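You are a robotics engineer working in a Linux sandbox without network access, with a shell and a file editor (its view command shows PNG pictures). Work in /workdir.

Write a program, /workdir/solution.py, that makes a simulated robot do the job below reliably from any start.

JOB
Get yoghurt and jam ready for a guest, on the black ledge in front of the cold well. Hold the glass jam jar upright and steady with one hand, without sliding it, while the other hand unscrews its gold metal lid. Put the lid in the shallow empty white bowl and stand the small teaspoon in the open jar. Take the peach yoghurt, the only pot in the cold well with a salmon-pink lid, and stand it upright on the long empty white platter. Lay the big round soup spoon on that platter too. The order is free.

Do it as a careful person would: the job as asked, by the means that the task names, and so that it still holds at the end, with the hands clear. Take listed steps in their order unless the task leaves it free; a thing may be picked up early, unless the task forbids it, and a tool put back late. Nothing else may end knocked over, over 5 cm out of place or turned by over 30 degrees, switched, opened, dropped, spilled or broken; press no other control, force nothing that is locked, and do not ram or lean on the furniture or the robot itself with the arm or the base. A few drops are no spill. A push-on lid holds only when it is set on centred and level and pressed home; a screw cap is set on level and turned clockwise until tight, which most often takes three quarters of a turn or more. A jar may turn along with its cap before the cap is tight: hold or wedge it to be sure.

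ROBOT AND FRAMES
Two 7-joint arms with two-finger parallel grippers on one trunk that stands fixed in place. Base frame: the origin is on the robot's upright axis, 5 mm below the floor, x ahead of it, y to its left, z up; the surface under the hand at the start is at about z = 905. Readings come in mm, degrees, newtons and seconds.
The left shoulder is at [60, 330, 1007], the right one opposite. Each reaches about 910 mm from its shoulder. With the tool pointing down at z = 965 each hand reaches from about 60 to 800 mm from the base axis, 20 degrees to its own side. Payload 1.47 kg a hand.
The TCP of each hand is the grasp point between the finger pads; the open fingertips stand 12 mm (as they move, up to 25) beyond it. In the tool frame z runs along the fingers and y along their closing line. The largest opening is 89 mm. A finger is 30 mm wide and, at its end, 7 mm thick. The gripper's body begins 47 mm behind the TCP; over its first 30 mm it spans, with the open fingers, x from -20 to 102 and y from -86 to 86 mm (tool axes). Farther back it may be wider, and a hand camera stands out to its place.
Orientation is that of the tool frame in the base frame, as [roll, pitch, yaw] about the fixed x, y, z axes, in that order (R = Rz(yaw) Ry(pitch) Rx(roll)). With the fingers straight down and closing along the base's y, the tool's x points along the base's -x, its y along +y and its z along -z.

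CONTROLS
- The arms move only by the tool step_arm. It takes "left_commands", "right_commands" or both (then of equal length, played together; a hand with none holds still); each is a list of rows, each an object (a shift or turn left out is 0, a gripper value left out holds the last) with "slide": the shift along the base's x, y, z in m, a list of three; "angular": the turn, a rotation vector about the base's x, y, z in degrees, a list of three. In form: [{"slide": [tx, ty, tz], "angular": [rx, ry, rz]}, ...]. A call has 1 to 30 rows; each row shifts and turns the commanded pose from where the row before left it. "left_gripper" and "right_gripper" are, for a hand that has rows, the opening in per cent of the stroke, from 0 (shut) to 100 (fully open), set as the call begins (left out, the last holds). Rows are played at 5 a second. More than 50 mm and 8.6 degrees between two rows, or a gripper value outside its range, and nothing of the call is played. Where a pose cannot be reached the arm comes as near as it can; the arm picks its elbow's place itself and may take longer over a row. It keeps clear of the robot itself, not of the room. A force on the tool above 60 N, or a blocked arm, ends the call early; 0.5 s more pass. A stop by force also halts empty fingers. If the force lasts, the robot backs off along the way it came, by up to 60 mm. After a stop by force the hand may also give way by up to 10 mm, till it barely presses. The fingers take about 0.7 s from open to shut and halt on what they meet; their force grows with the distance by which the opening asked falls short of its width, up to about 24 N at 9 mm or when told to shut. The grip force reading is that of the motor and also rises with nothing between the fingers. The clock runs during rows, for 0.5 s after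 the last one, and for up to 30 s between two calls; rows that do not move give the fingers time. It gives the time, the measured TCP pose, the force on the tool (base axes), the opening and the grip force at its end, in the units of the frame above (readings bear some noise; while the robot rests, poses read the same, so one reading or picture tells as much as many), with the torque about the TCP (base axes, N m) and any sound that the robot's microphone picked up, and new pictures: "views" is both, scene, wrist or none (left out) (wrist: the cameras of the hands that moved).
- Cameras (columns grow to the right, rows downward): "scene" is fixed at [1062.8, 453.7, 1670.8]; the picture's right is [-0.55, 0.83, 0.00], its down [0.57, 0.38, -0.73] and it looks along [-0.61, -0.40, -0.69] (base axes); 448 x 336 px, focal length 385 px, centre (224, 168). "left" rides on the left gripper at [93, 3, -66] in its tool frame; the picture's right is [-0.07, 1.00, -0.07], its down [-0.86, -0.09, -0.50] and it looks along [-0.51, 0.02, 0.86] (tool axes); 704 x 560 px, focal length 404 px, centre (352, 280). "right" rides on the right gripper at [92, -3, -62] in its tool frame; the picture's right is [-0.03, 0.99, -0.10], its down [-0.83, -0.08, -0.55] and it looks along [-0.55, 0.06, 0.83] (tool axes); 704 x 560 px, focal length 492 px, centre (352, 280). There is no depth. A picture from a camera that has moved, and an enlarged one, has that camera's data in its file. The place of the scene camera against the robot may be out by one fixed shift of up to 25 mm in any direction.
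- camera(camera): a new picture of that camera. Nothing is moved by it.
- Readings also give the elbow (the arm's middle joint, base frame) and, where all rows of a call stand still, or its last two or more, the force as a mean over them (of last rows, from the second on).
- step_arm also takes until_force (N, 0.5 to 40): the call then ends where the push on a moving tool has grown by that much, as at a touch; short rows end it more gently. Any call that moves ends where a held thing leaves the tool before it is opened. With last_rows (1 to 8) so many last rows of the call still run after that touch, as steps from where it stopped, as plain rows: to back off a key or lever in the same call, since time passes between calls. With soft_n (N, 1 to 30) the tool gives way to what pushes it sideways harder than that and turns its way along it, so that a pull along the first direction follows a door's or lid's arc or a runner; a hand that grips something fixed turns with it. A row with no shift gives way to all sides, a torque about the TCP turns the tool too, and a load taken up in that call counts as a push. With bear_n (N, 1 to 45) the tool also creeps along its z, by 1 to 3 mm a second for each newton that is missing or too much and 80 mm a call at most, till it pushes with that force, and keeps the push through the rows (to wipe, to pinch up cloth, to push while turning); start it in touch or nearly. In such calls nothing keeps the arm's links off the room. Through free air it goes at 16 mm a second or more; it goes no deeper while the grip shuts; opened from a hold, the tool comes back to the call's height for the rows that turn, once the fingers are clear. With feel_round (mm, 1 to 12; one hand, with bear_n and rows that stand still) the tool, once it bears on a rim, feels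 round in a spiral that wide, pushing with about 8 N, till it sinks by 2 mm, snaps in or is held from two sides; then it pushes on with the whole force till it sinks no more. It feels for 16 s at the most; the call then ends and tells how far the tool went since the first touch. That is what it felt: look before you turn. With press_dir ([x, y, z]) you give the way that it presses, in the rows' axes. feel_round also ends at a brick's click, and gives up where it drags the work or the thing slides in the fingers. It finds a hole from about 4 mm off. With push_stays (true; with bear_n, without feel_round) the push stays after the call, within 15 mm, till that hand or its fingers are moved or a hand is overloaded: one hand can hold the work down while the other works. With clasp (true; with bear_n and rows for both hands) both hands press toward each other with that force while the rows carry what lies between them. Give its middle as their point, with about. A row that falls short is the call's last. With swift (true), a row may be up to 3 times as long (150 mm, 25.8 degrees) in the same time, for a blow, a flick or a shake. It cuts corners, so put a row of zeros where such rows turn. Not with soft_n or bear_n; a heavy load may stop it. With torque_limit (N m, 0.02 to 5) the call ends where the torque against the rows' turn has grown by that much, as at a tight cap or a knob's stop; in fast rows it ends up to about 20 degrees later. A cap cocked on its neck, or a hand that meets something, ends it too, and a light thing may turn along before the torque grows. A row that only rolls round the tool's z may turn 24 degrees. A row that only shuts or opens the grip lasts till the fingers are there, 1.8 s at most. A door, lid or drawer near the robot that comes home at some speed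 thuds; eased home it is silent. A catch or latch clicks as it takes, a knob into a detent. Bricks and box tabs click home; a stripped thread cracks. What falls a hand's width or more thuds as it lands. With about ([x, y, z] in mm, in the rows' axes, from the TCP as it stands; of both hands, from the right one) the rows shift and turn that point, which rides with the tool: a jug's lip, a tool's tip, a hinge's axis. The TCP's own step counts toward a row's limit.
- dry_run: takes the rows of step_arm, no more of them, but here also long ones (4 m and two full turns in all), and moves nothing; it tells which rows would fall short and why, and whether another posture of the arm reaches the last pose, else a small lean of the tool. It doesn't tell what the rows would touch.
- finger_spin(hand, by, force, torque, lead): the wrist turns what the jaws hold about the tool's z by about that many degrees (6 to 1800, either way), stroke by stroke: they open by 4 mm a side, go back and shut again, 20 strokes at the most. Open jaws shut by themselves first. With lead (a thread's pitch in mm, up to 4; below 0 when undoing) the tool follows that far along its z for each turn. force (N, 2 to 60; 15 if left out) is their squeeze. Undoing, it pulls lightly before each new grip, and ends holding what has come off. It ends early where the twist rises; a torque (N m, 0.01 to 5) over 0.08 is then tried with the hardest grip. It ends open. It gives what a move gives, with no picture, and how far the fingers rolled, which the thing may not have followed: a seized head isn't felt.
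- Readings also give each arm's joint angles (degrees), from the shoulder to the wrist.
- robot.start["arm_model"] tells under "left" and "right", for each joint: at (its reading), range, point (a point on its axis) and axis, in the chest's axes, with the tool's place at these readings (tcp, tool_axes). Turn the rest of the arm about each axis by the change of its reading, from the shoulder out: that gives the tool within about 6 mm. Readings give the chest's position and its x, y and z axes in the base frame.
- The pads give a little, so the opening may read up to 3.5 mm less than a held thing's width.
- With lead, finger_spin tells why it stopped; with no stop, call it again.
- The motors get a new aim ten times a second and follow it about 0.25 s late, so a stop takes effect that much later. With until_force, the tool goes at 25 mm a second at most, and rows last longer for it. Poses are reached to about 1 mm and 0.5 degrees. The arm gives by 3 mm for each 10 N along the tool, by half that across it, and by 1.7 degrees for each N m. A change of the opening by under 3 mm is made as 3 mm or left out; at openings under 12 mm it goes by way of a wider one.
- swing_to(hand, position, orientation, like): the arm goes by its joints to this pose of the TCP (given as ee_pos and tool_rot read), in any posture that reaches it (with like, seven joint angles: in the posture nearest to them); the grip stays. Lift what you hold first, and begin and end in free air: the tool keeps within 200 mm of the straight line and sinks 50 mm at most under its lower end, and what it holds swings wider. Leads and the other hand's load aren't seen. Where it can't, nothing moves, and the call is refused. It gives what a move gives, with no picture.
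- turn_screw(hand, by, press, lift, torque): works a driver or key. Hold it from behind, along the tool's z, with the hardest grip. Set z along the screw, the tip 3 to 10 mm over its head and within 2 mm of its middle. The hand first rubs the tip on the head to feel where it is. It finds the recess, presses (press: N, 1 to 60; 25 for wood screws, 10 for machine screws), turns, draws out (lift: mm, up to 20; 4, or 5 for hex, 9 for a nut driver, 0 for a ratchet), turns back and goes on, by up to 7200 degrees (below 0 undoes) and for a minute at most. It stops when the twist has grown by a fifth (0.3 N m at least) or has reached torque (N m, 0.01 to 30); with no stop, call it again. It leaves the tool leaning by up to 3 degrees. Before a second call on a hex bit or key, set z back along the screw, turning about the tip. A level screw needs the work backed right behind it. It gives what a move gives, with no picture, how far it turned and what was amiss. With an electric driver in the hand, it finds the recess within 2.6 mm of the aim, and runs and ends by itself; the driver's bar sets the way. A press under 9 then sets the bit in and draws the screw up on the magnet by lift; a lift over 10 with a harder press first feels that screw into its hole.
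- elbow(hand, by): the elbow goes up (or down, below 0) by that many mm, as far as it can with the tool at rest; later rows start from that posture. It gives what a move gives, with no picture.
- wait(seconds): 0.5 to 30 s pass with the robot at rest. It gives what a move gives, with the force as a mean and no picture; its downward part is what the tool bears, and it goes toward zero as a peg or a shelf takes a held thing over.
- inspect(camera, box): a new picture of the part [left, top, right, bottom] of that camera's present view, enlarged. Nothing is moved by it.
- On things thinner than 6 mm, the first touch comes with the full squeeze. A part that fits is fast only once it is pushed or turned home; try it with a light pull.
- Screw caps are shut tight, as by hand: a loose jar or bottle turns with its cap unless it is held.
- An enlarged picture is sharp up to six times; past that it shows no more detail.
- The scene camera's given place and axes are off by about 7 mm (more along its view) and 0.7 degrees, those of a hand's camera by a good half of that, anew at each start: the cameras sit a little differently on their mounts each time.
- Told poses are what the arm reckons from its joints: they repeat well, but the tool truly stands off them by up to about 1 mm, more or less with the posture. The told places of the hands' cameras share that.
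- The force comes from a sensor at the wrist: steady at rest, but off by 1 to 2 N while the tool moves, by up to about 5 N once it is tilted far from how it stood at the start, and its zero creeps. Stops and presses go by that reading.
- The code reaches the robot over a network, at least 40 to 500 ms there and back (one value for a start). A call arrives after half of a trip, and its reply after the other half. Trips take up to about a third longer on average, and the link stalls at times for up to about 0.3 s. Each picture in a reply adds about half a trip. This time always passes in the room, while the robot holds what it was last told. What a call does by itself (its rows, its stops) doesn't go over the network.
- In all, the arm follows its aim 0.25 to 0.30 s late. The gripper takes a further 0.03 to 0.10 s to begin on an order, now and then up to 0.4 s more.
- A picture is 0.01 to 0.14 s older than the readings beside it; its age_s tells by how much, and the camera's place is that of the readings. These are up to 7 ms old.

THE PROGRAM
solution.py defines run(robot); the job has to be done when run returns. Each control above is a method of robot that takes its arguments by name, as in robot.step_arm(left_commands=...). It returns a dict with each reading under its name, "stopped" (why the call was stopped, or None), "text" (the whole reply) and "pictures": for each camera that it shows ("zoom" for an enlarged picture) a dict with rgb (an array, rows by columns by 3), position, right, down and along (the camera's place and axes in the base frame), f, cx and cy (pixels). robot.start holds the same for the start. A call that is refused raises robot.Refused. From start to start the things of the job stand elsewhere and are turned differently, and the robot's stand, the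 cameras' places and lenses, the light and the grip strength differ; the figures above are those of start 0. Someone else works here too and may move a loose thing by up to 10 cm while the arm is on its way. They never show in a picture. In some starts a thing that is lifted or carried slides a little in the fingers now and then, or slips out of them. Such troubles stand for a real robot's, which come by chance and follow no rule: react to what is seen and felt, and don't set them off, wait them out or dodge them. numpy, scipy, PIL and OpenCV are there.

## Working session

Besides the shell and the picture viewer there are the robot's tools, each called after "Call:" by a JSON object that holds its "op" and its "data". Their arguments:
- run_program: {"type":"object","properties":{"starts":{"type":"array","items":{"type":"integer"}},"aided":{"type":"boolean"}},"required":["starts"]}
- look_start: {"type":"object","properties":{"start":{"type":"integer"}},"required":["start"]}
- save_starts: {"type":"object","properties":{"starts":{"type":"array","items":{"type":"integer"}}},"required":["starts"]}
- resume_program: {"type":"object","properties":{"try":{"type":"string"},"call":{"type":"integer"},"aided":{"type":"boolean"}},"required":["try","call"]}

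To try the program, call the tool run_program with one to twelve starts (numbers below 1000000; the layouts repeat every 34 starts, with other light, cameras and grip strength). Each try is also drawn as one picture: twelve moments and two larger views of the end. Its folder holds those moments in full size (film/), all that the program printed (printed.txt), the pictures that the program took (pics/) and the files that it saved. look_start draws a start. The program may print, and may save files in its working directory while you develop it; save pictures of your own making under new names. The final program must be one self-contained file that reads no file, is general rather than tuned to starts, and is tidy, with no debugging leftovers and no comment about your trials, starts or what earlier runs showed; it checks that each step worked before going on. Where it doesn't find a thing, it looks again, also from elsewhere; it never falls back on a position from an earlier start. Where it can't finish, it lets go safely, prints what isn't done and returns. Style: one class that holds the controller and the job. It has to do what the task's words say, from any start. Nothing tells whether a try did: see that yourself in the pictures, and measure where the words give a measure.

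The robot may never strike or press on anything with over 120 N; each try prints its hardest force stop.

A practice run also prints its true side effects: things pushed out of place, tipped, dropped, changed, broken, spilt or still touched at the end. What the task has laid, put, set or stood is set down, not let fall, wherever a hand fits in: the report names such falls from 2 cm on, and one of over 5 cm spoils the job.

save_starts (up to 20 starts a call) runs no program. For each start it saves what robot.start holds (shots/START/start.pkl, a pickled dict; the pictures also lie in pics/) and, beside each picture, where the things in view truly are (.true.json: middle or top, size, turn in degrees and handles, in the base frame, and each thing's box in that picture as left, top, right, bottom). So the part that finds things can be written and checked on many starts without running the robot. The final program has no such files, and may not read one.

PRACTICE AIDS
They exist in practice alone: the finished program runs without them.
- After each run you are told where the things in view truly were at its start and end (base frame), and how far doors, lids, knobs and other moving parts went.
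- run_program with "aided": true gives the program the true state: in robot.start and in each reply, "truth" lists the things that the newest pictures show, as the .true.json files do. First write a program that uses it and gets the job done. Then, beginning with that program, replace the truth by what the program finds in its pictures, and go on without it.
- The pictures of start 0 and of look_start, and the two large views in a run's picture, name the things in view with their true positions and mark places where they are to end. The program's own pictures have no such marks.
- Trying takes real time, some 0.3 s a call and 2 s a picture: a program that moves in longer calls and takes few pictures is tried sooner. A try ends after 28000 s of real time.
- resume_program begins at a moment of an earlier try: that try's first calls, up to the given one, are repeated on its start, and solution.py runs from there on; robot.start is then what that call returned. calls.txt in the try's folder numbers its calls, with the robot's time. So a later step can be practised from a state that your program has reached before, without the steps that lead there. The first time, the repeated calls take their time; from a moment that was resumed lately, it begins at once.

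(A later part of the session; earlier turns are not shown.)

Call:
{"op": "run_program", "data": {"starts": [108,110,111,107,109], "aided": true}}

```text
start 108: the program ran to its end; ended at 522 s after 316 calls; force stops 0; side effects: none; picture: runs/024_start108/film.png
truly, at the start (base frame, mm): apricot jam jar middle [389.0, -120.0, 951.0], turned -4.0 degrees; lid middle [389.0, -120.0, 1000.0], turned 78.0 degrees; spare bowl top [512.0, -333.0, 905.0], turned 99.0 degrees; teaspoon middle [513.0, -144.0, 907.0], turned -16.0 degrees; jam top [389.0, -120.0, 903.0], turned -4.0 degrees; peach yoghurt pot middle [778.0, -188.0, 802.0], turned -16.0 degrees; spare platter middle [492.0, 245.0, 910.0], turned -88.0 degrees; soup spoon middle [355.0, 191.0, 909.0], turned -84.0 degrees; spare bowl middle [512.0, -333.0, 924.0], turned 99.0 degrees; fridge thermostat middle [327.0, -109.0, 790.0], turned to -25.0 degrees (shut -75.0, open 75.0); fridge switch middle [331.0, -23.0, 792.0], turned to 10.0 degrees (shut -10.0, open 10.0); kitchen scale tare button middle [621.0, -421.0, 919.0], slid to -0.0 (shut 0.0, open 2.0)
truly, at the end (base frame, mm): apricot jam jar middle [389.0, -123.0, 951.0], turned -3.0 degrees; lid middle [507.0, -334.0, 912.0], turned -39.0 degrees; spare bowl top [511.0, -333.0, 905.0], turned 99.0 degrees; teaspoon middle [390.0, -123.0, 966.0], turned -111.0 degrees; jam top [389.0, -123.0, 903.0], turned -3.0 degrees; peach yoghurt pot middle [496.0, 155.0, 936.0], turned 14.0 degrees; spare platter middle [492.0, 245.0, 910.0], turned -88.0 degrees; soup spoon middle [475.0, 283.0, 913.0], turned -102.0 degrees; spare bowl middle [511.0, -333.0, 924.0], turned 99.0 degrees; side plate middle [428.0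, 901.0, 940.0], turned -93.0 degrees
truly, parts that move: fridge thermostat turns from -75 (shut) to 75 (open) degrees: -25 at the start, -25 to -25 on the way, -25 at the end; fridge switch turns from -10 (shut) to 10 (open) degrees: 10 at the start, 10 to 10 on the way, 10 at the end; kitchen scale tare button slides from 0 (shut) to 2 (open) mm: -0 at the start, -0 to -0 on the way, -0 at the end; cold well thermostat turns from -75 (shut) to 75 (open) degrees: -25 at the start, -25 to -25 on the way, -25 at the end
the soup spoon didn't get to the platter
the soup spoon slipped out of the left hand
the left hand met something on its way to the soup spoon
the hands didn't get to the jar
the teaspoon didn't get to the jar
the teaspoon slipped out of the right hand

start 110: the program ran to its end; ended at 607 s after 320 calls; force stops 0; side effects: none; picture: runs/024_start110/film.png
truly, at the start (base frame, mm): apricot jam jar middle [469.0, -286.0, 951.0], turned -24.0 degrees; lid middle [469.0, -286.0, 1000.0], turned 5.0 degrees; spare bowl top [438.0, -513.0, 906.0], turned 14.0 degrees; teaspoon middle [322.0, -290.0, 907.0], turned 85.0 degrees; jam top [469.0, -286.0, 904.0], turned -24.0 degrees; peach yoghurt pot middle [715.0, -349.0, 803.0], turned -23.0 degrees; spare platter middle [476.0, 14.0, 910.0], turned -95.0 degrees; soup spoon middle [337.0, -27.0, 909.0], turned -92.0 degrees; spare bowl middle [438.0, -513.0, 925.0], turned 14.0 degrees; kitchen scale tare button middle [548.0, -641.0, 919.0], slid to -0.0 (shut 0.0, open 2.0)
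truly, at the end (base frame, mm): apricot jam jar middle [469.0, -286.0, 951.0], turned -24.0 degrees; lid middle [439.0, -513.0, 913.0], turned -28.0 degrees; spare bowl top [439.0, -512.0, 906.0], turned 14.0 degrees; teaspoon middle [461.0, -302.0, 973.0], turned 74.0 degrees; peach yoghurt pot middle [467.0, -79.0, 937.0], turned -23.0 degrees; spare platter middle [476.0, 14.0, 910.0], turned -95.0 degrees; soup spoon middle [462.0, 51.0, 913.0], turned -84.0 degrees; spare bowl middle [439.0, -512.0, 925.0], turned 14.0 degrees; kitchen scale tare button middle [548.0, -641.0, 919.0], slid to -0.0 (shut 0.0, open 2.0)
truly, parts that move: kitchen scale tare button slides from 0 (shut) to 2 (open) mm: -0 at the start, -0 to -0 on the way, -0 at the end; fridge thermostat turns from -75 (shut) to 75 (open) degrees: -25 at the start, -25 to -25 on the way, -25 at the end; glass cupboard drawer slides from 0 (shut) to 475 (open) mm: 0 at the start, 0 to 0 on the way, 0 at the end
the soup spoon didn't get to the platter
the soup spoon slipped out of the right hand
the soup spoon isn't where it was
the teaspoon didn't get to the jar
the teaspoon slipped out of the right hand

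start 111: the program ran to its end; ended at 263 s after 162 calls; force stops 0; side effects: none; picture: runs/024_start111/film.png
truly, at the start (base frame, mm): apricot jam jar middle [423.0, -110.0, 942.0], turned 148.0 degrees; lid middle [423.0, -110.0, 991.0], turned -133.0 degrees; spare bowl top [411.0, -492.0, 897.0], turned 138.0 degrees; teaspoon middle [539.0, -146.0, 898.0], turned -75.0 degrees; jam top [423.0, -110.0, 895.0], turned 148.0 degrees; peach yoghurt pot middle [729.0, -304.0, 794.0], turned -23.0 degrees; spare platter middle [510.0, 270.0, 901.0], turned -95.0 degrees; soup spoon middle [358.0, 189.0, 900.0], turned -94.0 degrees; fridge thermostat middle [291.0, -169.0, 781.0], turned to -25.0 degrees (shut -75.0, open 75.0); fridge switch middle [306.0, -85.0, 784.0], turned to 10.0 degrees (shut -10.0, open 10.0); spare bowl middle [411.0, -492.0, 916.0], turned 138.0 degrees
truly, at the end (base frame, mm): apricot jam jar middle [423.0, -110.0, 942.0], turned 148.0 degrees; lid middle [423.0, -110.0, 991.0], turned -133.0 degrees; spare bowl top [411.0, -492.0, 897.0], turned 138.0 degrees; teaspoon middle [539.0, -146.0, 898.0], turned -75.0 degrees; jam top [423.0, -110.0, 895.0], turned 148.0 degrees; peach yoghurt pot middle [729.0, -304.0, 794.0], turned -23.0 degrees; spare platter middle [510.0, 270.0, 901.0], turned -95.0 degrees; soup spoon middle [476.0, 303.0, 904.0], turned 86.0 degrees; spare bowl middle [411.0, -492.0, 916.0], turned 138.0 degrees; side plate middle [519.0, 820.0, 932.0], turned -100.0 degrees; side plate middle [519.0, 820.0, 926.0], turned -105.0 degrees; side plate middle [519.0, 820.0, 919.0], turned -93.0 degrees; side plate middle [519.0, 820.0, 913.0], turned -93.0 degrees; side plate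 middle [519.0, 820.0, 907.0], turned -99.0 degrees
truly, parts that move: fridge thermostat turns from -75 (shut) to 75 (open) degrees: -25 at the start, -25 to -25 on the way, -25 at the end; fridge switch turns from -10 (shut) to 10 (open) degrees: 10 at the start, 10 to 10 on the way, 10 at the end; kitchen scale tare button slides from 0 (shut) to 2 (open) mm: -0 at the start, -0 to -0 on the way, -0 at the end; cold well thermostat turns from -75 (shut) to 75 (open) degrees: -25 at the start, -25 to -25 on the way, -25 at the end; cooling switch turns from -10 (shut) to 10 (open) degrees: 10 at the start, 10 to 10 on the way, 10 at the end
the soup spoon isn't where it was
the soup spoon didn't get to the platter
the soup spoon slipped out of the left hand
the soup spoon didn't get to the platter
the soup spoon slipped out of the left hand
the left hand met something on its way to the platter
the left hand met something on its way to the platter
there is no place to put the soup spoon down
not done: the soup spoon hasn't been brought to the platter
not done: the lid hasn't been brought to the bowl
not done: the pot hasn't been brought to the platter
not done: the teaspoon hasn't been brought to the jar

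start 107: the program ran to its end; ended at 523 s after 333 calls; force stops 0; side effects: none; picture: runs/024_start107/film.png
truly, at the start (base frame, mm): apricot jam jar middle [354.0, -208.0, 948.0], turned 29.0 degrees; lid middle [354.0, -208.0, 997.0], turned 93.0 degrees; spare bowl top [366.0, -578.0, 902.0], turned -102.0 degrees; teaspoon middle [288.0, -386.0, 903.0], turned -18.0 degrees; peach yoghurt pot middle [677.0, -382.0, 799.0], turned -25.0 degrees; spare platter middle [460.0, 61.0, 907.0], turned -97.0 degrees; soup spoon middle [335.0, 33.0, 906.0], turned -104.0 degrees; spare bowl middle [366.0, -578.0, 921.0], turned -102.0 degrees; fridge switch middle [262.0, -149.0, 789.0], turned to 10.0 degrees (shut -10.0, open 10.0); fridge thermostat middle [244.0, -233.0, 786.0], turned to -25.0 degrees (shut -75.0, open 75.0); kitchen scale tare button middle [496.0, -637.0, 915.0], slid to -0.0 (shut 0.0, open 2.0); foil lid middle [595.0, -130.0, 824.0], its own corners [[566.0, -131.0, 826.0], [601.0, -160.0, 833.0], [624.0, -129.0, 822.0], [590.0, -103.0, 816.0]], 100% lying open
truly, at the end (base frame, mm): apricot jam jar middle [357.0, -208.0, 948.0], turned 30.0 degrees; lid middle [366.0, -578.0, 909.0], turned -25.0 degrees; spare bowl top [366.0, -578.0, 902.0], turned -102.0 degrees; teaspoon middle [356.0, -207.0, 963.0], turned -46.0 degrees; jam top [357.0, -208.0, 900.0], turned 30.0 degrees; peach yoghurt pot middle [449.0, -29.0, 933.0], turned -10.0 degrees; spare platter middle [459.0, 61.0, 907.0], turned -97.0 degrees; soup spoon middle [433.0, 103.0, 910.0], turned -110.0 degrees; spare bowl middle [366.0, -578.0, 921.0], turned -102.0 degrees; kitchen scale tare button middle [496.0, -637.0, 915.0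], slid to -0.0 (shut 0.0, open 2.0); cereal bowl middle [512.0, -784.0, 930.0], turned -58.0 degrees; kitchen scale middle [595.0, -613.0, 905.0], turned -109.0 degrees
truly, parts that move: fridge switch turns from -10 (shut) to 10 (open) degrees: 10 at the start, 10 to 10 on the way, 10 at the end; fridge thermostat turns from -75 (shut) to 75 (open) degrees: -25 at the start, -25 to -25 on the way, -25 at the end; kitchen scale tare button slides from 0 (shut) to 2 (open) mm: -0 at the start, -0 to -0 on the way, -0 at the end; glass cupboard drawer slides from 0 (shut) to 475 (open) mm: 0 at the start, 0 to 0 on the way, 0 at the end
the soup spoon didn't get to the platter
the soup spoon slipped out of the left hand
the soup spoon isn't where it was
the teaspoon didn't get to the jar
the teaspoon slipped out of the right hand

start 109: the program ran to its end; ended at 274 s after 166 calls; force stops 0; side effects: spare platter was pushed out of place; picture: runs/024_start109/film.png
truly, at the start (base frame, mm): apricot jam jar middle [524.0, 191.0, 952.0], turned 24.0 degrees; lid middle [524.0, 191.0, 1001.0], turned 45.0 degrees; spare bowl top [536.0, 22.0, 907.0], turned 0.0 degrees; teaspoon middle [360.0, 143.0, 908.0], turned -70.0 degrees; jam top [524.0, 191.0, 905.0], turned 24.0 degrees; peach yoghurt pot middle [772.0, -247.0, 804.0], turned -19.0 degrees; spare platter middle [512.0, 421.0, 911.0], turned -91.0 degrees; soup spoon middle [365.0, 399.0, 910.0], turned -90.0 degrees; spare bowl middle [536.0, 22.0, 926.0], turned 0.0 degrees; cold well thermostat middle [333.0, 376.0, 791.0], turned to -25.0 degrees (shut -75.0, open 75.0); cooling switch middle [342.0, 461.0, 793.0], turned to 10.0 degrees (shut -10.0, open 10.0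)
truly, at the end (base frame, mm): apricot jam jar middle [524.0, 191.0, 952.0], turned 24.0 degrees; lid middle [524.0, 191.0, 1001.0], turned 45.0 degrees; spare bowl top [536.0, 22.0, 907.0], turned 0.0 degrees; teaspoon middle [360.0, 143.0, 908.0], turned -70.0 degrees; peach yoghurt pot middle [772.0, -247.0, 804.0], turned -19.0 degrees; spare platter middle [545.0, 398.0, 911.0], turned -131.0 degrees; soup spoon middle [448.0, -202.0, 910.0], turned -55.0 degrees
truly, parts that move: cold well thermostat turns from -75 (shut) to 75 (open) degrees: -25 at the start, -25 to -25 on the way, -25 at the end; cooling switch turns from -10 (shut) to 10 (open) degrees: 10 at the start, 10 to 10 on the way, 10 at the end; fridge thermostat turns from -75 (shut) to 75 (open) degrees: -25 at the start, -25 to -25 on the way, -25 at the end; fridge switch turns from -10 (shut) to 10 (open) degrees: 10 at the start, 10 to 10 on the way, 10 at the end; kitchen scale tare button slides from 0 (shut) to 2 (open) mm: -0 at the start, -0 to -0 on the way, -0 at the end; canopy light switch turns from -10 (shut) to 10 (open) degrees: 10 at the start, 10 to 10 on the way, 10 at the end
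the soup spoon didn't get to the platter
the soup spoon slipped out of the left hand
the platter isn't where it was
the platter is not to be seen
the platter is not to be seen
the left hand met something on its way to the platter
the left hand met something on its way to the ledge
not done: the soup spoon hasn't been brought to the platter
not done: the lid hasn't been brought to the bowl
not done: the pot hasn't been brought to the platter
not done: the teaspoon hasn't been brought to the jar
```

```bash
cd /workdir && ls && wc -l src/*.py && cat src/d_job.py
```

```text
bak
dev
pics
runs
shots
solution.py
src
start0
  190 src/a_geometry.py
  157 src/b_vision.py
  219 src/bb_shapes.py
  234 src/c_motion.py
  680 src/d_job.py
 1480 total
    def view(self, hand, picture):
        """A hand's picture, its camera corrected and the robot's own parts masked out."""
        view = make_view(picture, hand)
        view["pose"] = corrected(view["told"], self.mount_error[hand])
        position, rot = self.pose(hand)
        balls = self.tool_balls(hand)
        balls = balls[balls[:, 2] > -70]
        view = hide_balls(view, position + balls[:, :3] @ rot.T, balls[:, 3] + 5)
        other = OTHER[hand]
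        centres, radii = arm_balls(self.arms[other], self.joints(other), self.tool_balls(other))
        return hide_balls(view, centres[0], radii + 5)

    def past_jar(self, views, name):
        """The views without the parts in which the jar may hide this thing."""
        if name in ("jar", "lid") or "jar" not in self.room:
            return views
        return [hide_balls(view, self.places["jar"].foot + np.outer([25, 55, 85], UP), [38] * 3) for view in views]

    def snapshot(self, hand):
        self.state = self.robot.wait(seconds=0.5)
        return self.view(hand, self.robot.camera(camera=hand)["pictures"][hand])

    def look(self, hand, point, distance, heading, lean):
        """A list with the view of a point from about that direction; empty if the arm can't get there."""
        for aside, (more_lean, farther) in product((0, -50 * SIDE[hand]), ((0, 0), (12, 0), (24, -30), (30, 100))):
            pose = self.view_pose(hand, point, distance + farther, heading + aside, lean + more_lean)
            wrist = backed(pose, 250)[0]
            if (wrist[0] > 130 and self.stretch(hand, wrist) > 100 and self.hand_gap([pose], STROKE) > 30
                    and self.travel(hand, self.posture(hand, [pose])[0])):
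                return [self.snapshot(hand)]
        return []

    def look_around(self, point, directions=((-40, 50), (0, 10), (40, 50))):
        """Views of a point by a free hand, each from so far aside and with such a lean."""
        hand = OTHER[self.held.hand] if self.held else self.hands_for(point, point)[0]
        if not self.held:
            self.park(OTHER[hand])
        heading = self.bearing(hand, point)
        return [view for aside, lean in directions for view in self.look(hand, point, 350, heading + aside, lean)]

    def sweep(self, spread=0.0):
        """Views of the whole ledge and of the well, their directions varied by about the spread."""
        stops = {"left": [(450, 90, -10, 22), (740, 170, -30, 45), (450, 310, -25, 30), (450, 520, 30, 22)],
                 "right": [(450, -110, 10, 22), (740, -200, 30, 45), (740, -340, -15, 35), (450, -330, 25, 30),
                           (450, -540, -30, 22)]}
        hands, views = [hand for hand in SIDE if not self.holds(hand)], []
        self.park(hands[-1])
        for hand in hands:
            for x, y, *direction in stops[hand]:
                point = np.array([x, y, self.table - 80 * (x > 700)])
                views += self.look(hand, point, 400, *(direction + spread * self.random.normal(size=2)))
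            self.park(hand)
        return views

    # ------------------------------------------------------------------------ where things are

    def survey(self):
        views = [self.snapshot(hand) for hand in SIDE] + self.sweep()
        self.mount_error, self.table, shared = calibrate(views, self.table)
        for view in views:
            view["pose"] = corrected(view["told"], self.mount_error[view["hand"]])
        log("CAL", self.table, shared, self.mount_error)
        self.find_counter(views)
        for name in ("lid", "platter", "bowl", "pot", "soup spoon", "teaspoon"):
            self.find(name, views)

    def find_counter(self, views):
        grid = plane((200, -600), (1000, 600), self.table, 2)
        field = edge_field(views, "light", grid, True)
        heading, rear = best_line(field, grid, np.arange(-15, 15, 0.25), 480, 720)
        front = -best_line(field, grid, [heading + 180], 240 - rear, 340 - rear)[1]
        behind = grid @ toward(heading) > rear
        well_end = best_line(field * behind, grid, [heading + 90], -560, -200)[1]
        ahead, left = toward(heading)[:2], toward(heading + 90)[:2]
        self.room = {
            "ledge": Block(ahead * (front + rear) / 2, heading, ((rear - front) / 2, 2000), 0, self.table),
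            "counter": Block(ahead * (rear + 400) + left * (well_end - 800), heading, (400, 800), 0, self.table + 20),
            "well": Block(ahead * (rear + 400), heading, (400, 2000), 0, self.table - 45)}
        log("COUNTER", heading, front, rear, well_end)

    def candidates(self, name, views, near):
        """The places at which the views may show a thing."""
        places, clear = [], self.past_jar(views, name)
        aslant = name in SPOONS and name in self.fallen
        for level in LEVELS[name] + (16, 28) * aslant:
            ground, count = ("well", 12) if level < 0 else ("ledge", 3)
            corners = ((550, -600), (1100, 600)) if level < 0 else ((200, -720), (720, 720))
            if near is not None:
                corners = near[:2] - 180, near[:2] + 180
            places += search(clear, SHAPES[name], self.table + level, *corners, self.room[ground], count)
        if name == "pot":
            places = self.sort_out_pots(places, clear)
        if aslant:
            places = [propped(clear, place) for place in places]
        if name in SPOONS and SPOONS[name] in self.room:
            places = [place for place in places if overlap(place, self.places[SPOONS[name]]) < 0.3]
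        if name == "teaspoon" and "jar" in self.room and not self.jar_is_shut():
            leans = [Place(shape, self.places["jar"].foot, yaw, 1.0, 0.0) for shape in STANDING for yaw in range(0, 360, 4)]
            places.append(refine(views, max(leans, key=lambda place: fit_score(views, place))))
        return places

    def find(self, name, views, near=None):
        """Search the views for a thing, everywhere or near a point, and note it. Tells whether it was found."""
        def appeal(place):
            expected = near is not None and np.linalg.norm(place.foot - near) < (90 if name in self.fallen else 10)
            return place.score + 0.1 * (expected or stands(place))

        places = self.candidates(name, views, near) if views else []
        log("FIND", name, len(views), [(p.foot.round().tolist(), round(p.yaw), round(p.score, 2)) for p in places])
        places = [place for place in places if appeal(place) > LEAST_SCORE[name]]
        if places:
            self.note(name, max(places, key=appeal))
        return bool(places)

    def sort_out_pots(self, places, views):
        """Give a list with the one pot whose lid is salmon pink, if there is one; the others become obstacles."""
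        pots, hues = [], []
        for place in sorted(places, key=lambda place: place.score):
            clear = [view for view in views if fit_score([view], place) > LEAST_SCORE["pot"]]
            if not clear:
                continue
            pot = refine(clear, place)
            log("POTS", pot.foot.round(), round(pot.score, 2), [round(lid_hue(view, pot)) for view in clear])
            if pot.foot[2] < self.table - 50:
                self.forget_pots_at(pot.foot, 15)
                self.room[f"pot at {pot.foot}"] = Block(pot.foot[:2], 0, 35.5, 35.5, pot.foot[2] + 66, 0.15)
            if pot.score > 0.6:
                pots.append(pot)
                hues.append(np.median([lid_hue(view, pot) for view in clear]))
        hue = min(hues, key=lambda hue: abs(hue - SALMON), default=180)
        if not abs(hue - SALMON) < 15 or sum(abs(other - hue) < 8 for other in hues) > 1:
            return []
        pink = pots[hues.index(hue)]
        self.forget_pots_at(pink.foot, 66)
        return [pink]

    def forget_pots_at(self, point, within):
        self.room = {name: block for name, block in self.room.items()
                     if not (name.startswith("pot at") and np.linalg.norm(block.xy - point[:2]) < within)}

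    def note(self, name, place):
        long, wide, corner, height = (84, 84, 42, 138) if stands(place) else BULK[name]
        self.places[name] = place
        self.room[name] = Block(place.foot[:2], place.yaw, (long / 2, wide / 2), corner, place.foot[2] + height)
        self.lost.discard(name)
        log("NOTE", name, place.foot.round(1), round(place.yaw, 1), round(place.scale, 3), round(place.score, 2))
        if name == "lid" and self.jar_is_shut():
            self.note("jar", place._replace(shape=SHAPES["jar"], foot=at(place.foot, self.table)))

    def jar_is_shut(self):
        return "lid" in self.room and self.places["lid"].foot[2] > self.table + 70

    def confirm(self, name, view):
        """Check, as far as a view shows it, that a thing is in its place, and make that place more exact."""
        old, (view,) = self.places[name], self.past_jar([view], name)
        new, seen = refine([view], old), share_seen(view, old)
        log("CONFIRM", name, (new.foot - old.foot).round(1), round(new.yaw - old.yaw, 1), round(fit_along([view], new).mean() / (seen + 1e-6), 2), "seen", round(seen, 2))
        if np.linalg.norm(new.foot - old.foot) > 7:
            new = old
        if fit_along([view], new).mean() > seen * (0.38 if old.shape.brighter else 0.8 * LEAST_SCORE[name]):
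            if seen > 0.6:
                self.note(name, new)
        elif seen > 0.3 and name not in self.hard_to_see:
            self.lost.add(name)
            raise RuntimeError(f"the {name} isn't where it was")

    def locate(self, name):
        """If a thing is lost, look for it around its last place, and then everywhere."""
        if name not in self.lost:
            return
        old = self.places.get(name)
        if old and self.find(name, self.look_around(laid_out(old)[0].mean(0)), old.foot):
            if np.linalg.norm(self.places[name].foot - old.foot) < 3:
                self.hard_to_see.add(name)
        elif not self.find(name, self.sweep(spread=12)):
            raise RuntimeError(f"the {name} is not to be seen")

    def is_served(self, name):
        home = HOME[name]
        if name not in self.room or name in self.fallen or {name, home} & self.lost:
            return False
        if home == "jar":
            return stands(self.places[name])
        return plan_distance(self.room[home], laid_out(self.places[name])[0]).max() < -5

    # ------------------------------------------------------------------------ taking things

    def hands_for(self, source, goal):
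        """The hands, first the one that is better placed to take a thing from here to there."""
        return sorted(SIDE, key=lambda hand: max(1.3 * self.stretch(hand, source), self.stretch(hand, goal)))

    def best_grasp(self, hand, grasps):
        """Of grasps (pose, worth), the one that suits the arm best, with the posture in which it hovers over it."""
        best, choice = -np.inf, None
        grasps = [(pose, worth + self.whim()) for pose, worth in grasps]
        for pose, worth in sorted(grasps, key=lambda grasp: -grasp[1])[:60]:
            hover = backed(pose, 100)
            if worth + 30 > best and self.hand_gap([hover], STROKE) > 3:
                joints, merit = self.posture(hand, [hover, pose, (at(pose[0], self.table + 110), pose[1])])
                if merit + worth > best:
                    best, choice = merit + worth, (pose, joints)
        return choice

    def approach(self, name, grasps, opening):
        """Hover over the best of a hand's grasps and look again. Gives the hand and that grasp, if any."""
        old = self.places[name]
        hands = self.hands_for(old.foot, self.places[HOME[name]].foot)
        for hand in sorted(hands, key=lambda hand: self.dead_ends.count((name, hand)) // 2):
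            self.park(OTHER[hand])
            choice = self.best_grasp(hand, grasps(hand))
            if choice and self.travel(hand, choice[1]):
                break
        else:
            return None, None
        position, rot = choice[0]
        log("GRASP", name, hand, position.round(1), round(heading_of(rot[:, 0])), round(np.degrees(np.arcsin(rot[2, 0]))), (rot.T @ (old.foot + BULK[name][3] * UP - position)).round())
        self.grip(hand, STROKE)
        self.confirm(name, self.snapshot(hand))
        self.grip(hand, opening)
        new = self.places[name]
        twist = turn((new.yaw - old.yaw) * UP * bool(new.shape.period))
        return hand, (new.foot + twist @ (position - old.foot), twist @ rot)

    def reach_in(self, hand, name, pose):
        """Advance gently along the fingers to the pose."""
        position, rot = pose
        self.ways_out.append((hand, self.command[hand]))
        back = (position - self.command[hand][0]) @ rot[:, 2]
        self.move(hand, [backed(pose, 0.8 * back), pose], step=5, settle=1, until_force=4)
        if np.linalg.norm(self.pose(hand)[0] - position) > 4:
            self.lost.add(name)
            raise RuntimeError(f"the {hand} hand met something on its way to the {name}")

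    def feel_down(self, hand, name, pose, lowest, highest):
        """Sink until something bears the hand or its load; that is due between two heights over the pose."""
        position, rot = pose
        self.ways_out.append((hand, self.command[hand]))
        self.move(hand, [(at(position, self.command[hand][0][2]), rot)])
        for height, step in ((22, 5), (5, 2.5), (lowest, 1)):
            stop = position + height * UP
            if self.command[hand][0][2] > stop[2] and not self.move(hand, [(stop, rot)], step=step, until_force=3):
                break
        log("FELT", name, round(self.pose(hand)[0][2] - position[2], 1))
        if self.pose(hand)[0][2] > position[2] + highest:
            self.lost.add(name)
            raise RuntimeError(f"the {hand} hand met something on its way to the {name}")

    def close_on(self, hand, name):
        self.grip(hand, 0)
        if not self.grips(hand, name):
            self.lost.add(name)
            raise RuntimeError(f"the {hand} hand missed the {name}")

    def take_up(self, hand, name):
        """From now on the thing rides with the hand."""
        place, (position, rot) = self.places[name], self.pose(hand)
        foot, axes, balls = rot.T @ (place.foot - position), rot.T @ axes_of(place), load_balls(name)
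        foot[1] = 0  # the fingers centre what they take
        balls[:, :3] = foot + balls[:, :3] @ axes.T
        self.held = Held(name, hand, foot, axes, balls)
        self.ways_out.pop()
        del self.room[name]

    def dishes_under(self, point):
        return [dish for dish in ("platter", "bowl") if dish in self.room and plan_distance(self.room[dish], point) < -10]

    def take_flat(self, name, spots, width, space=5):
        """Take a low thing, the fingertips on what it lies on, and draw it so far clear of the dishes.
< truncated lines 284-407 >
...timeError(f"the {name} wasn't set down")
        place = self.held_place()
        if onto == "jar":
            place = Place(STANDING[0], self.places["jar"].foot, place.yaw + 180, 1.0, 0.0)
        self.grip(hand, opening)
        self.held = None
        self.fallen.discard(name)
        self.hard_to_see.discard(name)
        self.note(name, place)
        self.ways_out[-1] = hand, backed(self.command[hand], 80)
        self.back_out()
        if stands(place):
            self.lost.add(name)
        else:
            self.confirm(name, self.snapshot(hand))

    def put_aside(self):
        """Set the held thing down on a free part of the ledge, where either hand can take it anew."""
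        name = self.held.name
        spots = plane((300, -500), (620, 500), self.table, 30).reshape(-1, 3)
        spots = spots[plan_distance(self.room["ledge"], spots) < -20 - BULK[name][0] / 2]
        space = np.min([plan_distance(block, spots) for block in self.room.values() if block.top > self.table + 5], 0)
        far = np.max([self.stretch(hand, spots) for hand in SIDE], 0)
        worth = 0.5 * np.minimum(space, 30 + BULK[name][0]) - np.maximum(far - 540, 0) ** 2 / 400
        if self.jar_is_shut():
            worth += np.minimum(plan_distance(self.room["jar"], spots), 240)
        worth[space < BULK[name][0] / 2 + 15] = -np.inf
        goals = [(self.pose_for(spots[k], turn(yaw * UP)), worth[k])
                 for k in np.argsort(-worth)[:8] for yaw in range(0, 360, 45) if np.isfinite(worth[k])]
        opening = min(self.opening(self.held.hand) + 20, STROKE)
        self.park(OTHER[self.held.hand])
        pose = self.carry(goals, opening, "ledge")
        if pose is None:
            raise RuntimeError(f"there is no place to put the {name} down")
        self.set_down(pose, opening, "ledge")

    def deliver(self, poses, wider, watcher=None):
        """Bring the held thing home at one of these tool poses, or else put it aside."""
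        hand, home = self.held.hand, HOME[self.held.name]
        opening = min(self.opening(hand) + wider, STROKE)
        if watcher is None:
            self.park(OTHER[hand])
        pose = self.carry([(pose, 0) for pose in poses], opening, home)
        if pose is None:
            self.dead_ends += [(self.held.name, hand)] * (2 if self.stretch(hand, self.places[home].foot) > 600 else 1)
            self.put_aside()
        else:
            self.set_down(pose, opening, home, watcher or hand)

    # ------------------------------------------------------------------------ the job

    def platter_spot(self, along, across):
        """A spot on the platter's floor, so far from its middle toward the right shoulder."""
        platter = self.places["platter"]
        spot, shoulder = platter.foot.copy(), self.arms["right"]["point"][1] - platter.foot
        for distance, axis in ((along, toward(platter.yaw)), (across, toward(platter.yaw + 90))):
            spot += distance * axis * np.sign(axis @ shoulder)
        return at(spot, self.table + 4)

    def serve_soup_spoon(self):
        if not self.held:
            spots = [(along, heading, -abs(along - 8) / 2) for along in (20, 8, -10, -30, -55) for heading in (0, 180)]
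            self.take_spoon("soup spoon", spots)
        yaw = self.places["platter"].yaw
        self.deliver([self.pose_for(self.platter_spot(-35, 15), turn((yaw + flip + skew) * UP))
                      for flip in (0, 180) for skew in (-15, 0, 15)], 20)

    def plan_jar(self):
        """Which hand holds the jar, the heading of both hands, and the postures from which they close in."""
        jar, options = self.places["jar"].foot, []
        for holder, heading in product(SIDE, range(-180, 180, 6)):
            turner = OTHER[holder]
            hold, on_lid = self.jar_grasps(heading)
            outside = backed(hold, 75)
            way_in = [(outside[0] + 70 * UP, hold[1]), outside, hold]
            strokes = [(on_lid[0] + 45 * UP, on_lid[1]), *((on_lid[0], aim(heading + k)) for k in (0, -40, 40))]
            gap = self.hand_gap(subdivide(way_in[0], way_in[1:], 15, 90), STROKE, ("jar", "lid", "ledge"))
            if gap < 4 or abs(wrap(heading - self.bearing(holder, jar))) > 130:
                continue
            joints, merit = self.posture(holder, way_in)
            top_joints, top_merit = (None, 0) if joints is None else self.posture(turner, strokes)
            if top_joints is None:
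                continue
            (mine, my_radii), (theirs, their_radii) = (
                arm_balls(self.arms[hand], [posture, *self.track(hand, posture, way)[0]], np.zeros((0, 4)))
                for hand, posture, way in ((holder, joints, way_in), (turner, top_joints, strokes[:2])))
            apart = min((cdist(a, b) - my_radii[:, None] - their_radii).min() for a, b in product(mine, theirs))
            if apart > 22:
                worth = merit + top_merit + min(gap, 25) + 0.2 * min(apart, 120) + self.whim()
                worth += 25 * (self.stretch(turner, self.places["bowl"].foot) < 640)
                options.append((worth, holder, heading, joints, top_joints))
        log("JARPLAN", len(options), [(round(o[0]), o[1], o[2]) for o in sorted(options, key=lambda o: -o[0])[:3]] or [(0, "-", 0)])
        return max(options, key=lambda option: option[0])[1:] if options else None

    def jar_grasps(self, heading):
        """The poses of the hand that holds the jar from the side and of the one that turns its lid."""
        return ((self.places["jar"].foot + 52 * UP - 6 * toward(heading), aim(heading, 80)),
                (self.places["lid"].foot + fingertip(61) * UP, aim(heading)))

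    def open_jar(self):
        for hand in SIDE:
            self.park(hand)
        plan = self.plan_jar()
        if plan is None:
            if "teaspoon" in self.room and plan_distance(self.room["jar"], self.places["teaspoon"].foot) < 220:
                self.take_teaspoon()
            raise RuntimeError("there is no room yet to hold the jar")
        holder, heading, joints, top_joints = plan
        turner = OTHER[holder]
        if not (self.travel(holder, joints) and self.shift(holder, -70 * UP, step=5, until_force=4)
                and self.travel(turner, top_joints)):
            self.lost.add("lid")
            raise RuntimeError("the hands didn't get to the jar")
        self.confirm("lid", self.snapshot(turner))
        self.reach_in(holder, "lid", self.jar_grasps(heading)[0])
        self.confirm("lid", self.snapshot(turner))
        self.close_on(holder, "jar")
        self.reach_in(turner, "lid", self.jar_grasps(heading)[1])
        self.unscrew(holder, turner)
        position, rot = self.command[turner]
        self.places["lid"] = self.places["lid"]._replace(foot=position - fingertip(61) * UP)
        self.take_up(turner, "lid")
        self.shift(turner, 25 * UP, step=4)
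        self.back_out()

    def unscrew(self, holder, turner):
        """Turn the lid anticlockwise, stroke by stroke and yielding sideways, until it follows a light pull."""
        position, rot = self.command[turner]
        for _ in range(12):
            self.grip(turner, 73)
            self.move(turner, [(position, turn(-40 * UP) @ rot)], settle=2)
            unloaded = self.force(turner)
            self.close_on(turner, "lid")
            for angle, pace, rise in ((-32, 2, 0.1), (40, 8, 0.65)):
                position = position + at(np.clip(0.4 * (self.force(turner) - unloaded), -1, 1), rise)
                if not self.move(turner, [(position, turn(angle * UP) @ rot)], angle=pace, settle=2):
                    raise RuntimeError("the lid doesn't turn")
            if not self.grips(holder, "jar"):
                raise RuntimeError("the jar isn't held any more")
            for pull in (3.5, 5.5, 9):
                self.move(turner, [(position + pull * UP, turn(40 * UP) @ rot)], step=1.2, settle=3)
                if self.force(turner)[2] < unloaded[2] - 1.5:
                    break
            else:
                return
            self.move(turner, [(position, turn(40 * UP) @ rot)], step=2)
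        raise RuntimeError("the lid doesn't come off")

    def serve_lid(self):
        if self.jar_is_shut():
            self.open_jar()
        elif not (self.held or self.take_flat("lid", [(0, heading, 0) for heading in range(0, 360, 30)], 60)):
            raise RuntimeError("no hand has a way to the lid")
        if not self.check_hold():
            return
        floor = at(self.places["bowl"].foot, self.table + 10)
        self.deliver([self.pose_for(floor, turn(yaw * UP)) for yaw in range(0, 360, 30)], 6)

    def pot_grasps(self, hand):
        """Grasps of the pot, best under its rim, that clear its neighbours; a leaning hand reaches farther."""
        foot, grasps = self.places["pot"].foot, []
        needed_lean = (self.stretch(hand, np.array([foot, self.platter_spot(92, 0)])) - 640) / 4.3
        for swing, lean, aside, depth in product(range(-100, 101, 4), (0, 10, 17, 24, 30), (0, 3, 6, 9), (29, 10)):
            rot = aim(self.bearing(hand, foot) + swing, lean)
            position = foot + 66 * UP + rot @ [-aside - lean / 6, 0, depth]
            way = [backed((position, rot), distance) for distance in range(0, 60, 8)]
            gap = self.room_gap(np.array([p - position + foot + 56 * UP for p, _ in way]), 30, ("pot", "well"))
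            for opening in (STROKE, 66):
                gap = gap > 0 and min(gap, self.hand_gap(way, opening, ("pot", "well")))
            if gap > 0:
                worth = 8 * min(gap, 4) + 3 * depth - 0.5 * lean - 0.25 * aside ** 2 + 30 * np.sum(lean > needed_lean)
                grasps.append((way[0], worth))
        return grasps

    def serve_yoghurt(self):
        if not self.held:
            hand, pose = self.approach("pot", self.pot_grasps, STROKE)
            if hand is None:
                self.lost.add("pot")
                raise RuntimeError("no hand has a way to the pot")
            self.reach_in(hand, "pot", pose)
            self.confirm("pot", self.snapshot(hand))
            self.close_on(hand, "pot")
            self.take_up(hand, "pot")
            self.move(hand, [backed(pose, 56)], step=6)
        self.deliver([self.pose_for(self.platter_spot(92, 0), turn(yaw * UP)) for yaw in range(0, 360, 15)], 30)

    def take_teaspoon(self):
        self.locate("teaspoon")
        spots = [(along, heading, worth + heading / 6) for along, worth in ((-46, 60), (-56, 35), (-15, 0), (5, 0))
                 for heading in (0, 180)]
        self.take_spoon("teaspoon", spots)

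    def stand_anew(self):
        """Take the teaspoon that has fallen into the jar by its handle, lift it, and stand it there by hand."""
        place = self.places["teaspoon"]
        handle = place.foot + 28 * toward(place.yaw) + 136 * UP
        grasps = [((handle, aim(place.yaw + flip)), 0) for flip in (0, 180)]
        hand, pose = self.approach("teaspoon", lambda hand: grasps, 40)
        if hand is None:
            raise RuntimeError("no hand has a way to the teaspoon")
        self.reach_in(hand, "teaspoon", pose)
        self.close_on(hand, "teaspoon")
        self.take_up(hand, "teaspoon")
        self.shift(hand, 30 * UP, step=4)
        self.set_down(pose, 40, "jar")

    def serve_teaspoon(self):
        if not self.held and stands(self.places["teaspoon"]):
            return self.stand_anew()
        if not self.held:
            self.take_teaspoon()
        watcher, poses = OTHER[self.held.hand], []
        jar = self.places["jar"].foot
        for view in self.look(watcher, jar + 100 * UP, 330, self.bearing(watcher, jar), 75):
            self.confirm("jar", view)
        balls = hand_balls(10)
        for heading in range(0, 360, 15):
            axes = turn(heading * UP) @ turn([0, -80, 0]) @ turn(180 * UP)
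            tip = self.places["jar"].foot + 3 * UP - 10 * toward(heading)
            position, rot = self.pose_for(tip - axes @ [70, 0, 13], axes)
            rise = max(rise_over(self.room["jar"], position + balls[:, :3] @ rot.T, balls[:, 3] + 4).max(), 0)
            if rise < 13:
                poses.append((position + rise * UP, rot))
        self.deliver(poses, 40, watcher)

    def serve(self, name, step):
        """Carry out a step until its thing is home, recovering from whatever goes wrong."""
        self.setbacks = 0
        for _ in range(10):
            try:
                if self.held and self.held.name != name:
                    self.put_aside()
                self.locate(HOME[name])
                self.locate(name)
                if self.is_served(name):
                    return
                step()
            except (RuntimeError, self.robot.Refused) as trouble:
                print(trouble)
                log("TROUBLE", trouble)
                self.setbacks += 1
                self.check_hold()
                self.back_out()
                if self.setbacks > 4:
                    break
        if self.held:
            self.put_aside()

    def look_over(self):
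        """Find the served things anew where they belong."""
        for home in ("jar", "bowl", "platter"):
            served = [name for name in HOME if HOME[name] == home and self.is_served(name)]
            if served:
                views = self.look_around(laid_out(self.places[home])[0].mean(0))
                self.find(home, views, self.places[home].foot)
                self.lost |= {name for name in served if not self.find(name, views, self.places[name].foot)}

    def withdraw(self):
        """Leave both hands empty and out of the way; what is still held is first lowered until it rests."""
        self.back_out()
        if self.check_hold():
            hand, self.held = self.held.hand, None
            self.shift(hand, (self.table - 130 - self.pose(hand)[0][2]) * UP, step=5, until_force=3)
            self.grip(hand, self.opening(hand) + 20)
            self.shift(hand, -100 * self.pose(hand)[1][:, 2], step=10)
        for hand in 2 * sorted(SIDE, key=lambda hand: -self.pose(hand)[0][2]):
            self.park(hand)

    def run(self):
        steps = {"soup spoon": self.serve_soup_spoon, "lid": self.serve_lid,
                 "pot": self.serve_yoghurt, "teaspoon": self.serve_teaspoon}
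        try:
            try:
                self.survey()
                for _ in range(2):
                    for name, step in steps.items():
                        if name != "teaspoon" or not self.jar_is_shut():
                            self.serve(name, step)
                    self.look_over()
                    if all(self.is_served(name) for name in steps):
                        break
            finally:
                self.withdraw()
        except (RuntimeError, self.robot.Refused) as trouble:
            print(trouble)
        for name in steps:
            if not self.is_served(name):
                print(f"not done: the {name} hasn't been brought to the {HOME[name]}")
```

```bash
cd /workdir && sed -n 275,415p src/d_job.py
```

```text
            pose = spot - rot @ [-lean / 3, aside, fingertip(opening)] + (15 - abs(lean) / 3) * abs(rot[2, 0]) * UP, rot
            gap = self.hand_gap([pose], opening, (name, "ledge", *self.dishes_under(spot)))
            on_rim = sum(max(plan_distance(self.room[dish], spot) + 35, 0) for dish in self.dishes_under(spot))
            if gap > -2 and plan_distance(self.room["ledge"], spot) < -5:
                grasps.append((pose, worth + 8 * min(gap, 5) - 1.5 * abs(lean) - 4 * abs(aside) - 4 * on_rim))
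        hand, pose = self.approach(name, lambda hand: grasps, opening)
        if hand is None:
            return False
        self.feel_down(hand, name, pose, -12, 10)
        self.shift(hand, max(fingertip(width) - fingertip(opening), 0.3) * UP)
        self.confirm(name, self.snapshot(hand))
        self.close_on(hand, name)
        self.take_up(hand, name)
        if place.foot[2] < self.table + 6 and not self.dishes_under(place.foot):
            dishes = [self.room[dish] for dish in ("platter", "bowl", "jar") if dish in self.room]
            self.shift(hand, way_clear(laid_out(self.held_place())[0], dishes, space) + 2 * UP, step=4)
        return True

    def take_spoon(self, name, spots):
        """Take a spoon by its handle. If that lies too close to something, draw the spoon out by its scoop."""
        if self.take_flat(name, spots, 8):
            return
        long, wide = BULK[name][:2]
        if self.take_flat(name, [(long / 2 - 23, heading, 0) for heading in (0, 180)], wide, space=32):
            self.set_down(self.command[self.held.hand], wide + 14, "ledge")
        raise RuntimeError(f"no hand had a way to the handle of the {name}")

    def check_hold(self):
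        """If the held thing is gone from the fingers, count it as fallen and lost. Tells whether it is held."""
        if self.held and not self.grips(self.held.hand, self.held.name):
            name, place = self.held.name, self.held_place()
            print(f"the {name} slipped out of the {self.held.hand} hand")
            log("SLIPPED", name, place.foot.round())
            self.places[name] = place._replace(foot=at(place.foot, self.table))
            self.held = None
            self.lost.add(name)
            self.fallen.add(name)
        return self.held is not None

    def back_out(self):
        """Withdraw the hands that have reached in; one that carries nothing lets go first."""
        while self.ways_out:
            hand, pose = self.ways_out.pop()
            if not self.holds(hand) and self.state[hand + "_grasp_force"] > 5:
                self.grip(hand, self.opening(hand) + 18)
            self.move(hand, [pose], step=10)

    # ------------------------------------------------------------------------ carrying and setting down

    def held_place(self):
        name, (position, rot) = self.held.name, self.pose(self.held.hand)
        return self.places[name]._replace(shape=SHAPES[name], foot=position + rot @ self.held.foot,
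                                          yaw=heading_of(rot @ self.held.axes[:, 0]))

    def pose_for(self, foot, axes):
        """The tool pose that gives the held thing this foot and these axes."""
        rot = axes @ self.held.axes.T
        return foot - rot @ self.held.foot, rot

    def carry_way(self, goal, yaw):
        """A short, low way along the ledge to just over the goal; the hand turns by yaw while it points down most."""
        (p0, r0), (p1, r1) = self.command[self.held.hand], goal
        shares, balls = np.linspace(0, 1, 20), self.tool_balls(self.held.hand)
        tilt, radii = turn_between(r0, turn(-yaw * UP) @ r1), balls[:, 3] + 22
        split = (abs(yaw) + 0.1) / (abs(yaw) + np.linalg.norm(tilt) + 0.2)
        spans = ([0, split], [split, 1]) if r0[2, 2] < r1[2, 2] else ([1 - split, 1], [0, 1 - split])
        turned, tipped = (np.interp(shares, span, [0, 1]) for span in spans)
        rots = turn(np.outer(turned, yaw * UP)) @ turn(np.outer(tipped, tilt)) @ r0
        bend = np.outer(4 * shares * (1 - shares), toward(heading_of(p1 - p0) + 90))
        ways = []
        for bulge in (0, -60, 60, -120, 120):
            points = (p0 + np.outer(shares, p1 - p0) + bulge * bend) * [1, 1, 0]
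            length = 50 + np.linalg.norm(np.diff(points, axis=0), axis=1).sum()
            centres = points[:, None] + balls[:, :3] @ rots.transpose(0, 2, 1)
            z = np.max([self.table + radii - centres[..., 2],
                        *(rise_over(block, centres, radii) for block in self.room.values())], axis=(0, 2))
            z[[0, -1]] = np.maximum(z[[0, -1]], [p0[2], p1[2]])
            z = ndimage.maximum_filter1d(np.minimum(np.maximum.accumulate(z), np.maximum.accumulate(z[::-1])[::-1]), 3)
            brink = np.interp(plan_distance(self.room["ledge"], points + rots @ self.held.foot), [-110, -20], [0, 250])
            ways.append((length * np.mean(z - self.table + brink), points + np.outer(z, UP)))
        return list(zip(min(ways, key=lambda way: way[0])[1], rots))

    def carry(self, goals, opening, onto):
        """Carry the held thing over the best of the goals (pose, worth) and give that; None if none is in reach."""
        hand, name = self.held.hand, self.held.name
        trips = []
        for goal, worth in goals:
            yaw = wrap(heading_of(goal[1][:, 1]) - heading_of(self.command[hand][1][:, 1]))
            if self.hand_gap([goal, backed(goal, 80)], opening, ("ledge", onto)) > 8:
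                trips += [(worth - abs(angle) / 12 + self.whim(), goal, angle)
                          for angle in (yaw, yaw - np.copysign(360, yaw)) if abs(angle) < 290]
        options = []
        for worth, goal, yaw in sorted(trips, key=lambda trip: -trip[0])[:80]:
            if sum(option[0] > worth + 20 for option in options) < 3:
                way = self.carry_way(goal, yaw)
                stops = [self.command[hand], *way[:-1:3], way[-1], goal, backed(goal, 80)]
                joints, comfort = (rows[0] for rows in self.track(hand, self.joints(hand), stops))
                if comfort > 0:
                    options.append((worth + min(comfort, 25) - self.oddness(hand, joints, goal), goal, way))
        for merit, goal, way in sorted(options, key=lambda option: -option[0])[:8]:
            if self.in_reach(hand, [*way, goal, backed(goal, 80)]):
                log("CARRY", name, hand, round(merit), len(options), goal[0].round(), round(heading_of(goal[1][:, 0])), "top", round(max(p[2] for p, r in way) - self.table))
                if not (self.move(hand, way[:1], step=7) and self.move(hand, way[1:], step=28, angle=7, settle=1)
                        and self.check_hold()):
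                    raise RuntimeError(f"the {name} didn't get to the {onto}")
                return goal
        return None

    def set_down(self, pose, opening, onto, watcher=None):
        """Lower the held thing until it rests, let go, back away and look at it. The watcher keeps the goal in view."""
        hand, name = self.held.hand, self.held.name
        if watcher:
            self.confirm(onto, self.snapshot(watcher))
        self.feel_down(hand, onto, pose, 1 if onto == "jar" else -12, 25)
        if watcher:
            self.confirm(onto, self.snapshot(watcher))
        if not self.check_hold():
            raise RuntimeError(f"the {name} wasn't set down")
        place = self.held_place()
        if onto == "jar":
            place = Place(STANDING[0], self.places["jar"].foot, place.yaw + 180, 1.0, 0.0)
        self.grip(hand, opening)
        self.held = None
        self.fallen.discard(name)
        self.hard_to_see.discard(name)
        self.note(name, place)
        self.ways_out[-1] = hand, backed(self.command[hand], 80)
        self.back_out()
        if stands(place):
            self.lost.add(name)
        else:
            self.confirm(name, self.snapshot(hand))

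    def put_aside(self):
        """Set the held thing down on a free part of the ledge, where either hand can take it anew."""
        name = self.held.name
        spots = plane((300, -500), (620, 500), self.table, 30).reshape(-1, 3)
        spots = spots[plan_distance(self.room["ledge"], spots) < -20 - BULK[name][0] / 2]
        space = np.min([plan_distance(block, spots) for block in self.room.values() if block.top > self.table + 5], 0)
        far = np.max([self.stretch(hand, spots) for hand in SIDE], 0)
        worth = 0.5 * np.minimum(space, 30 + BULK[name][0]) - np.maximum(far - 540, 0) ** 2 / 400
```

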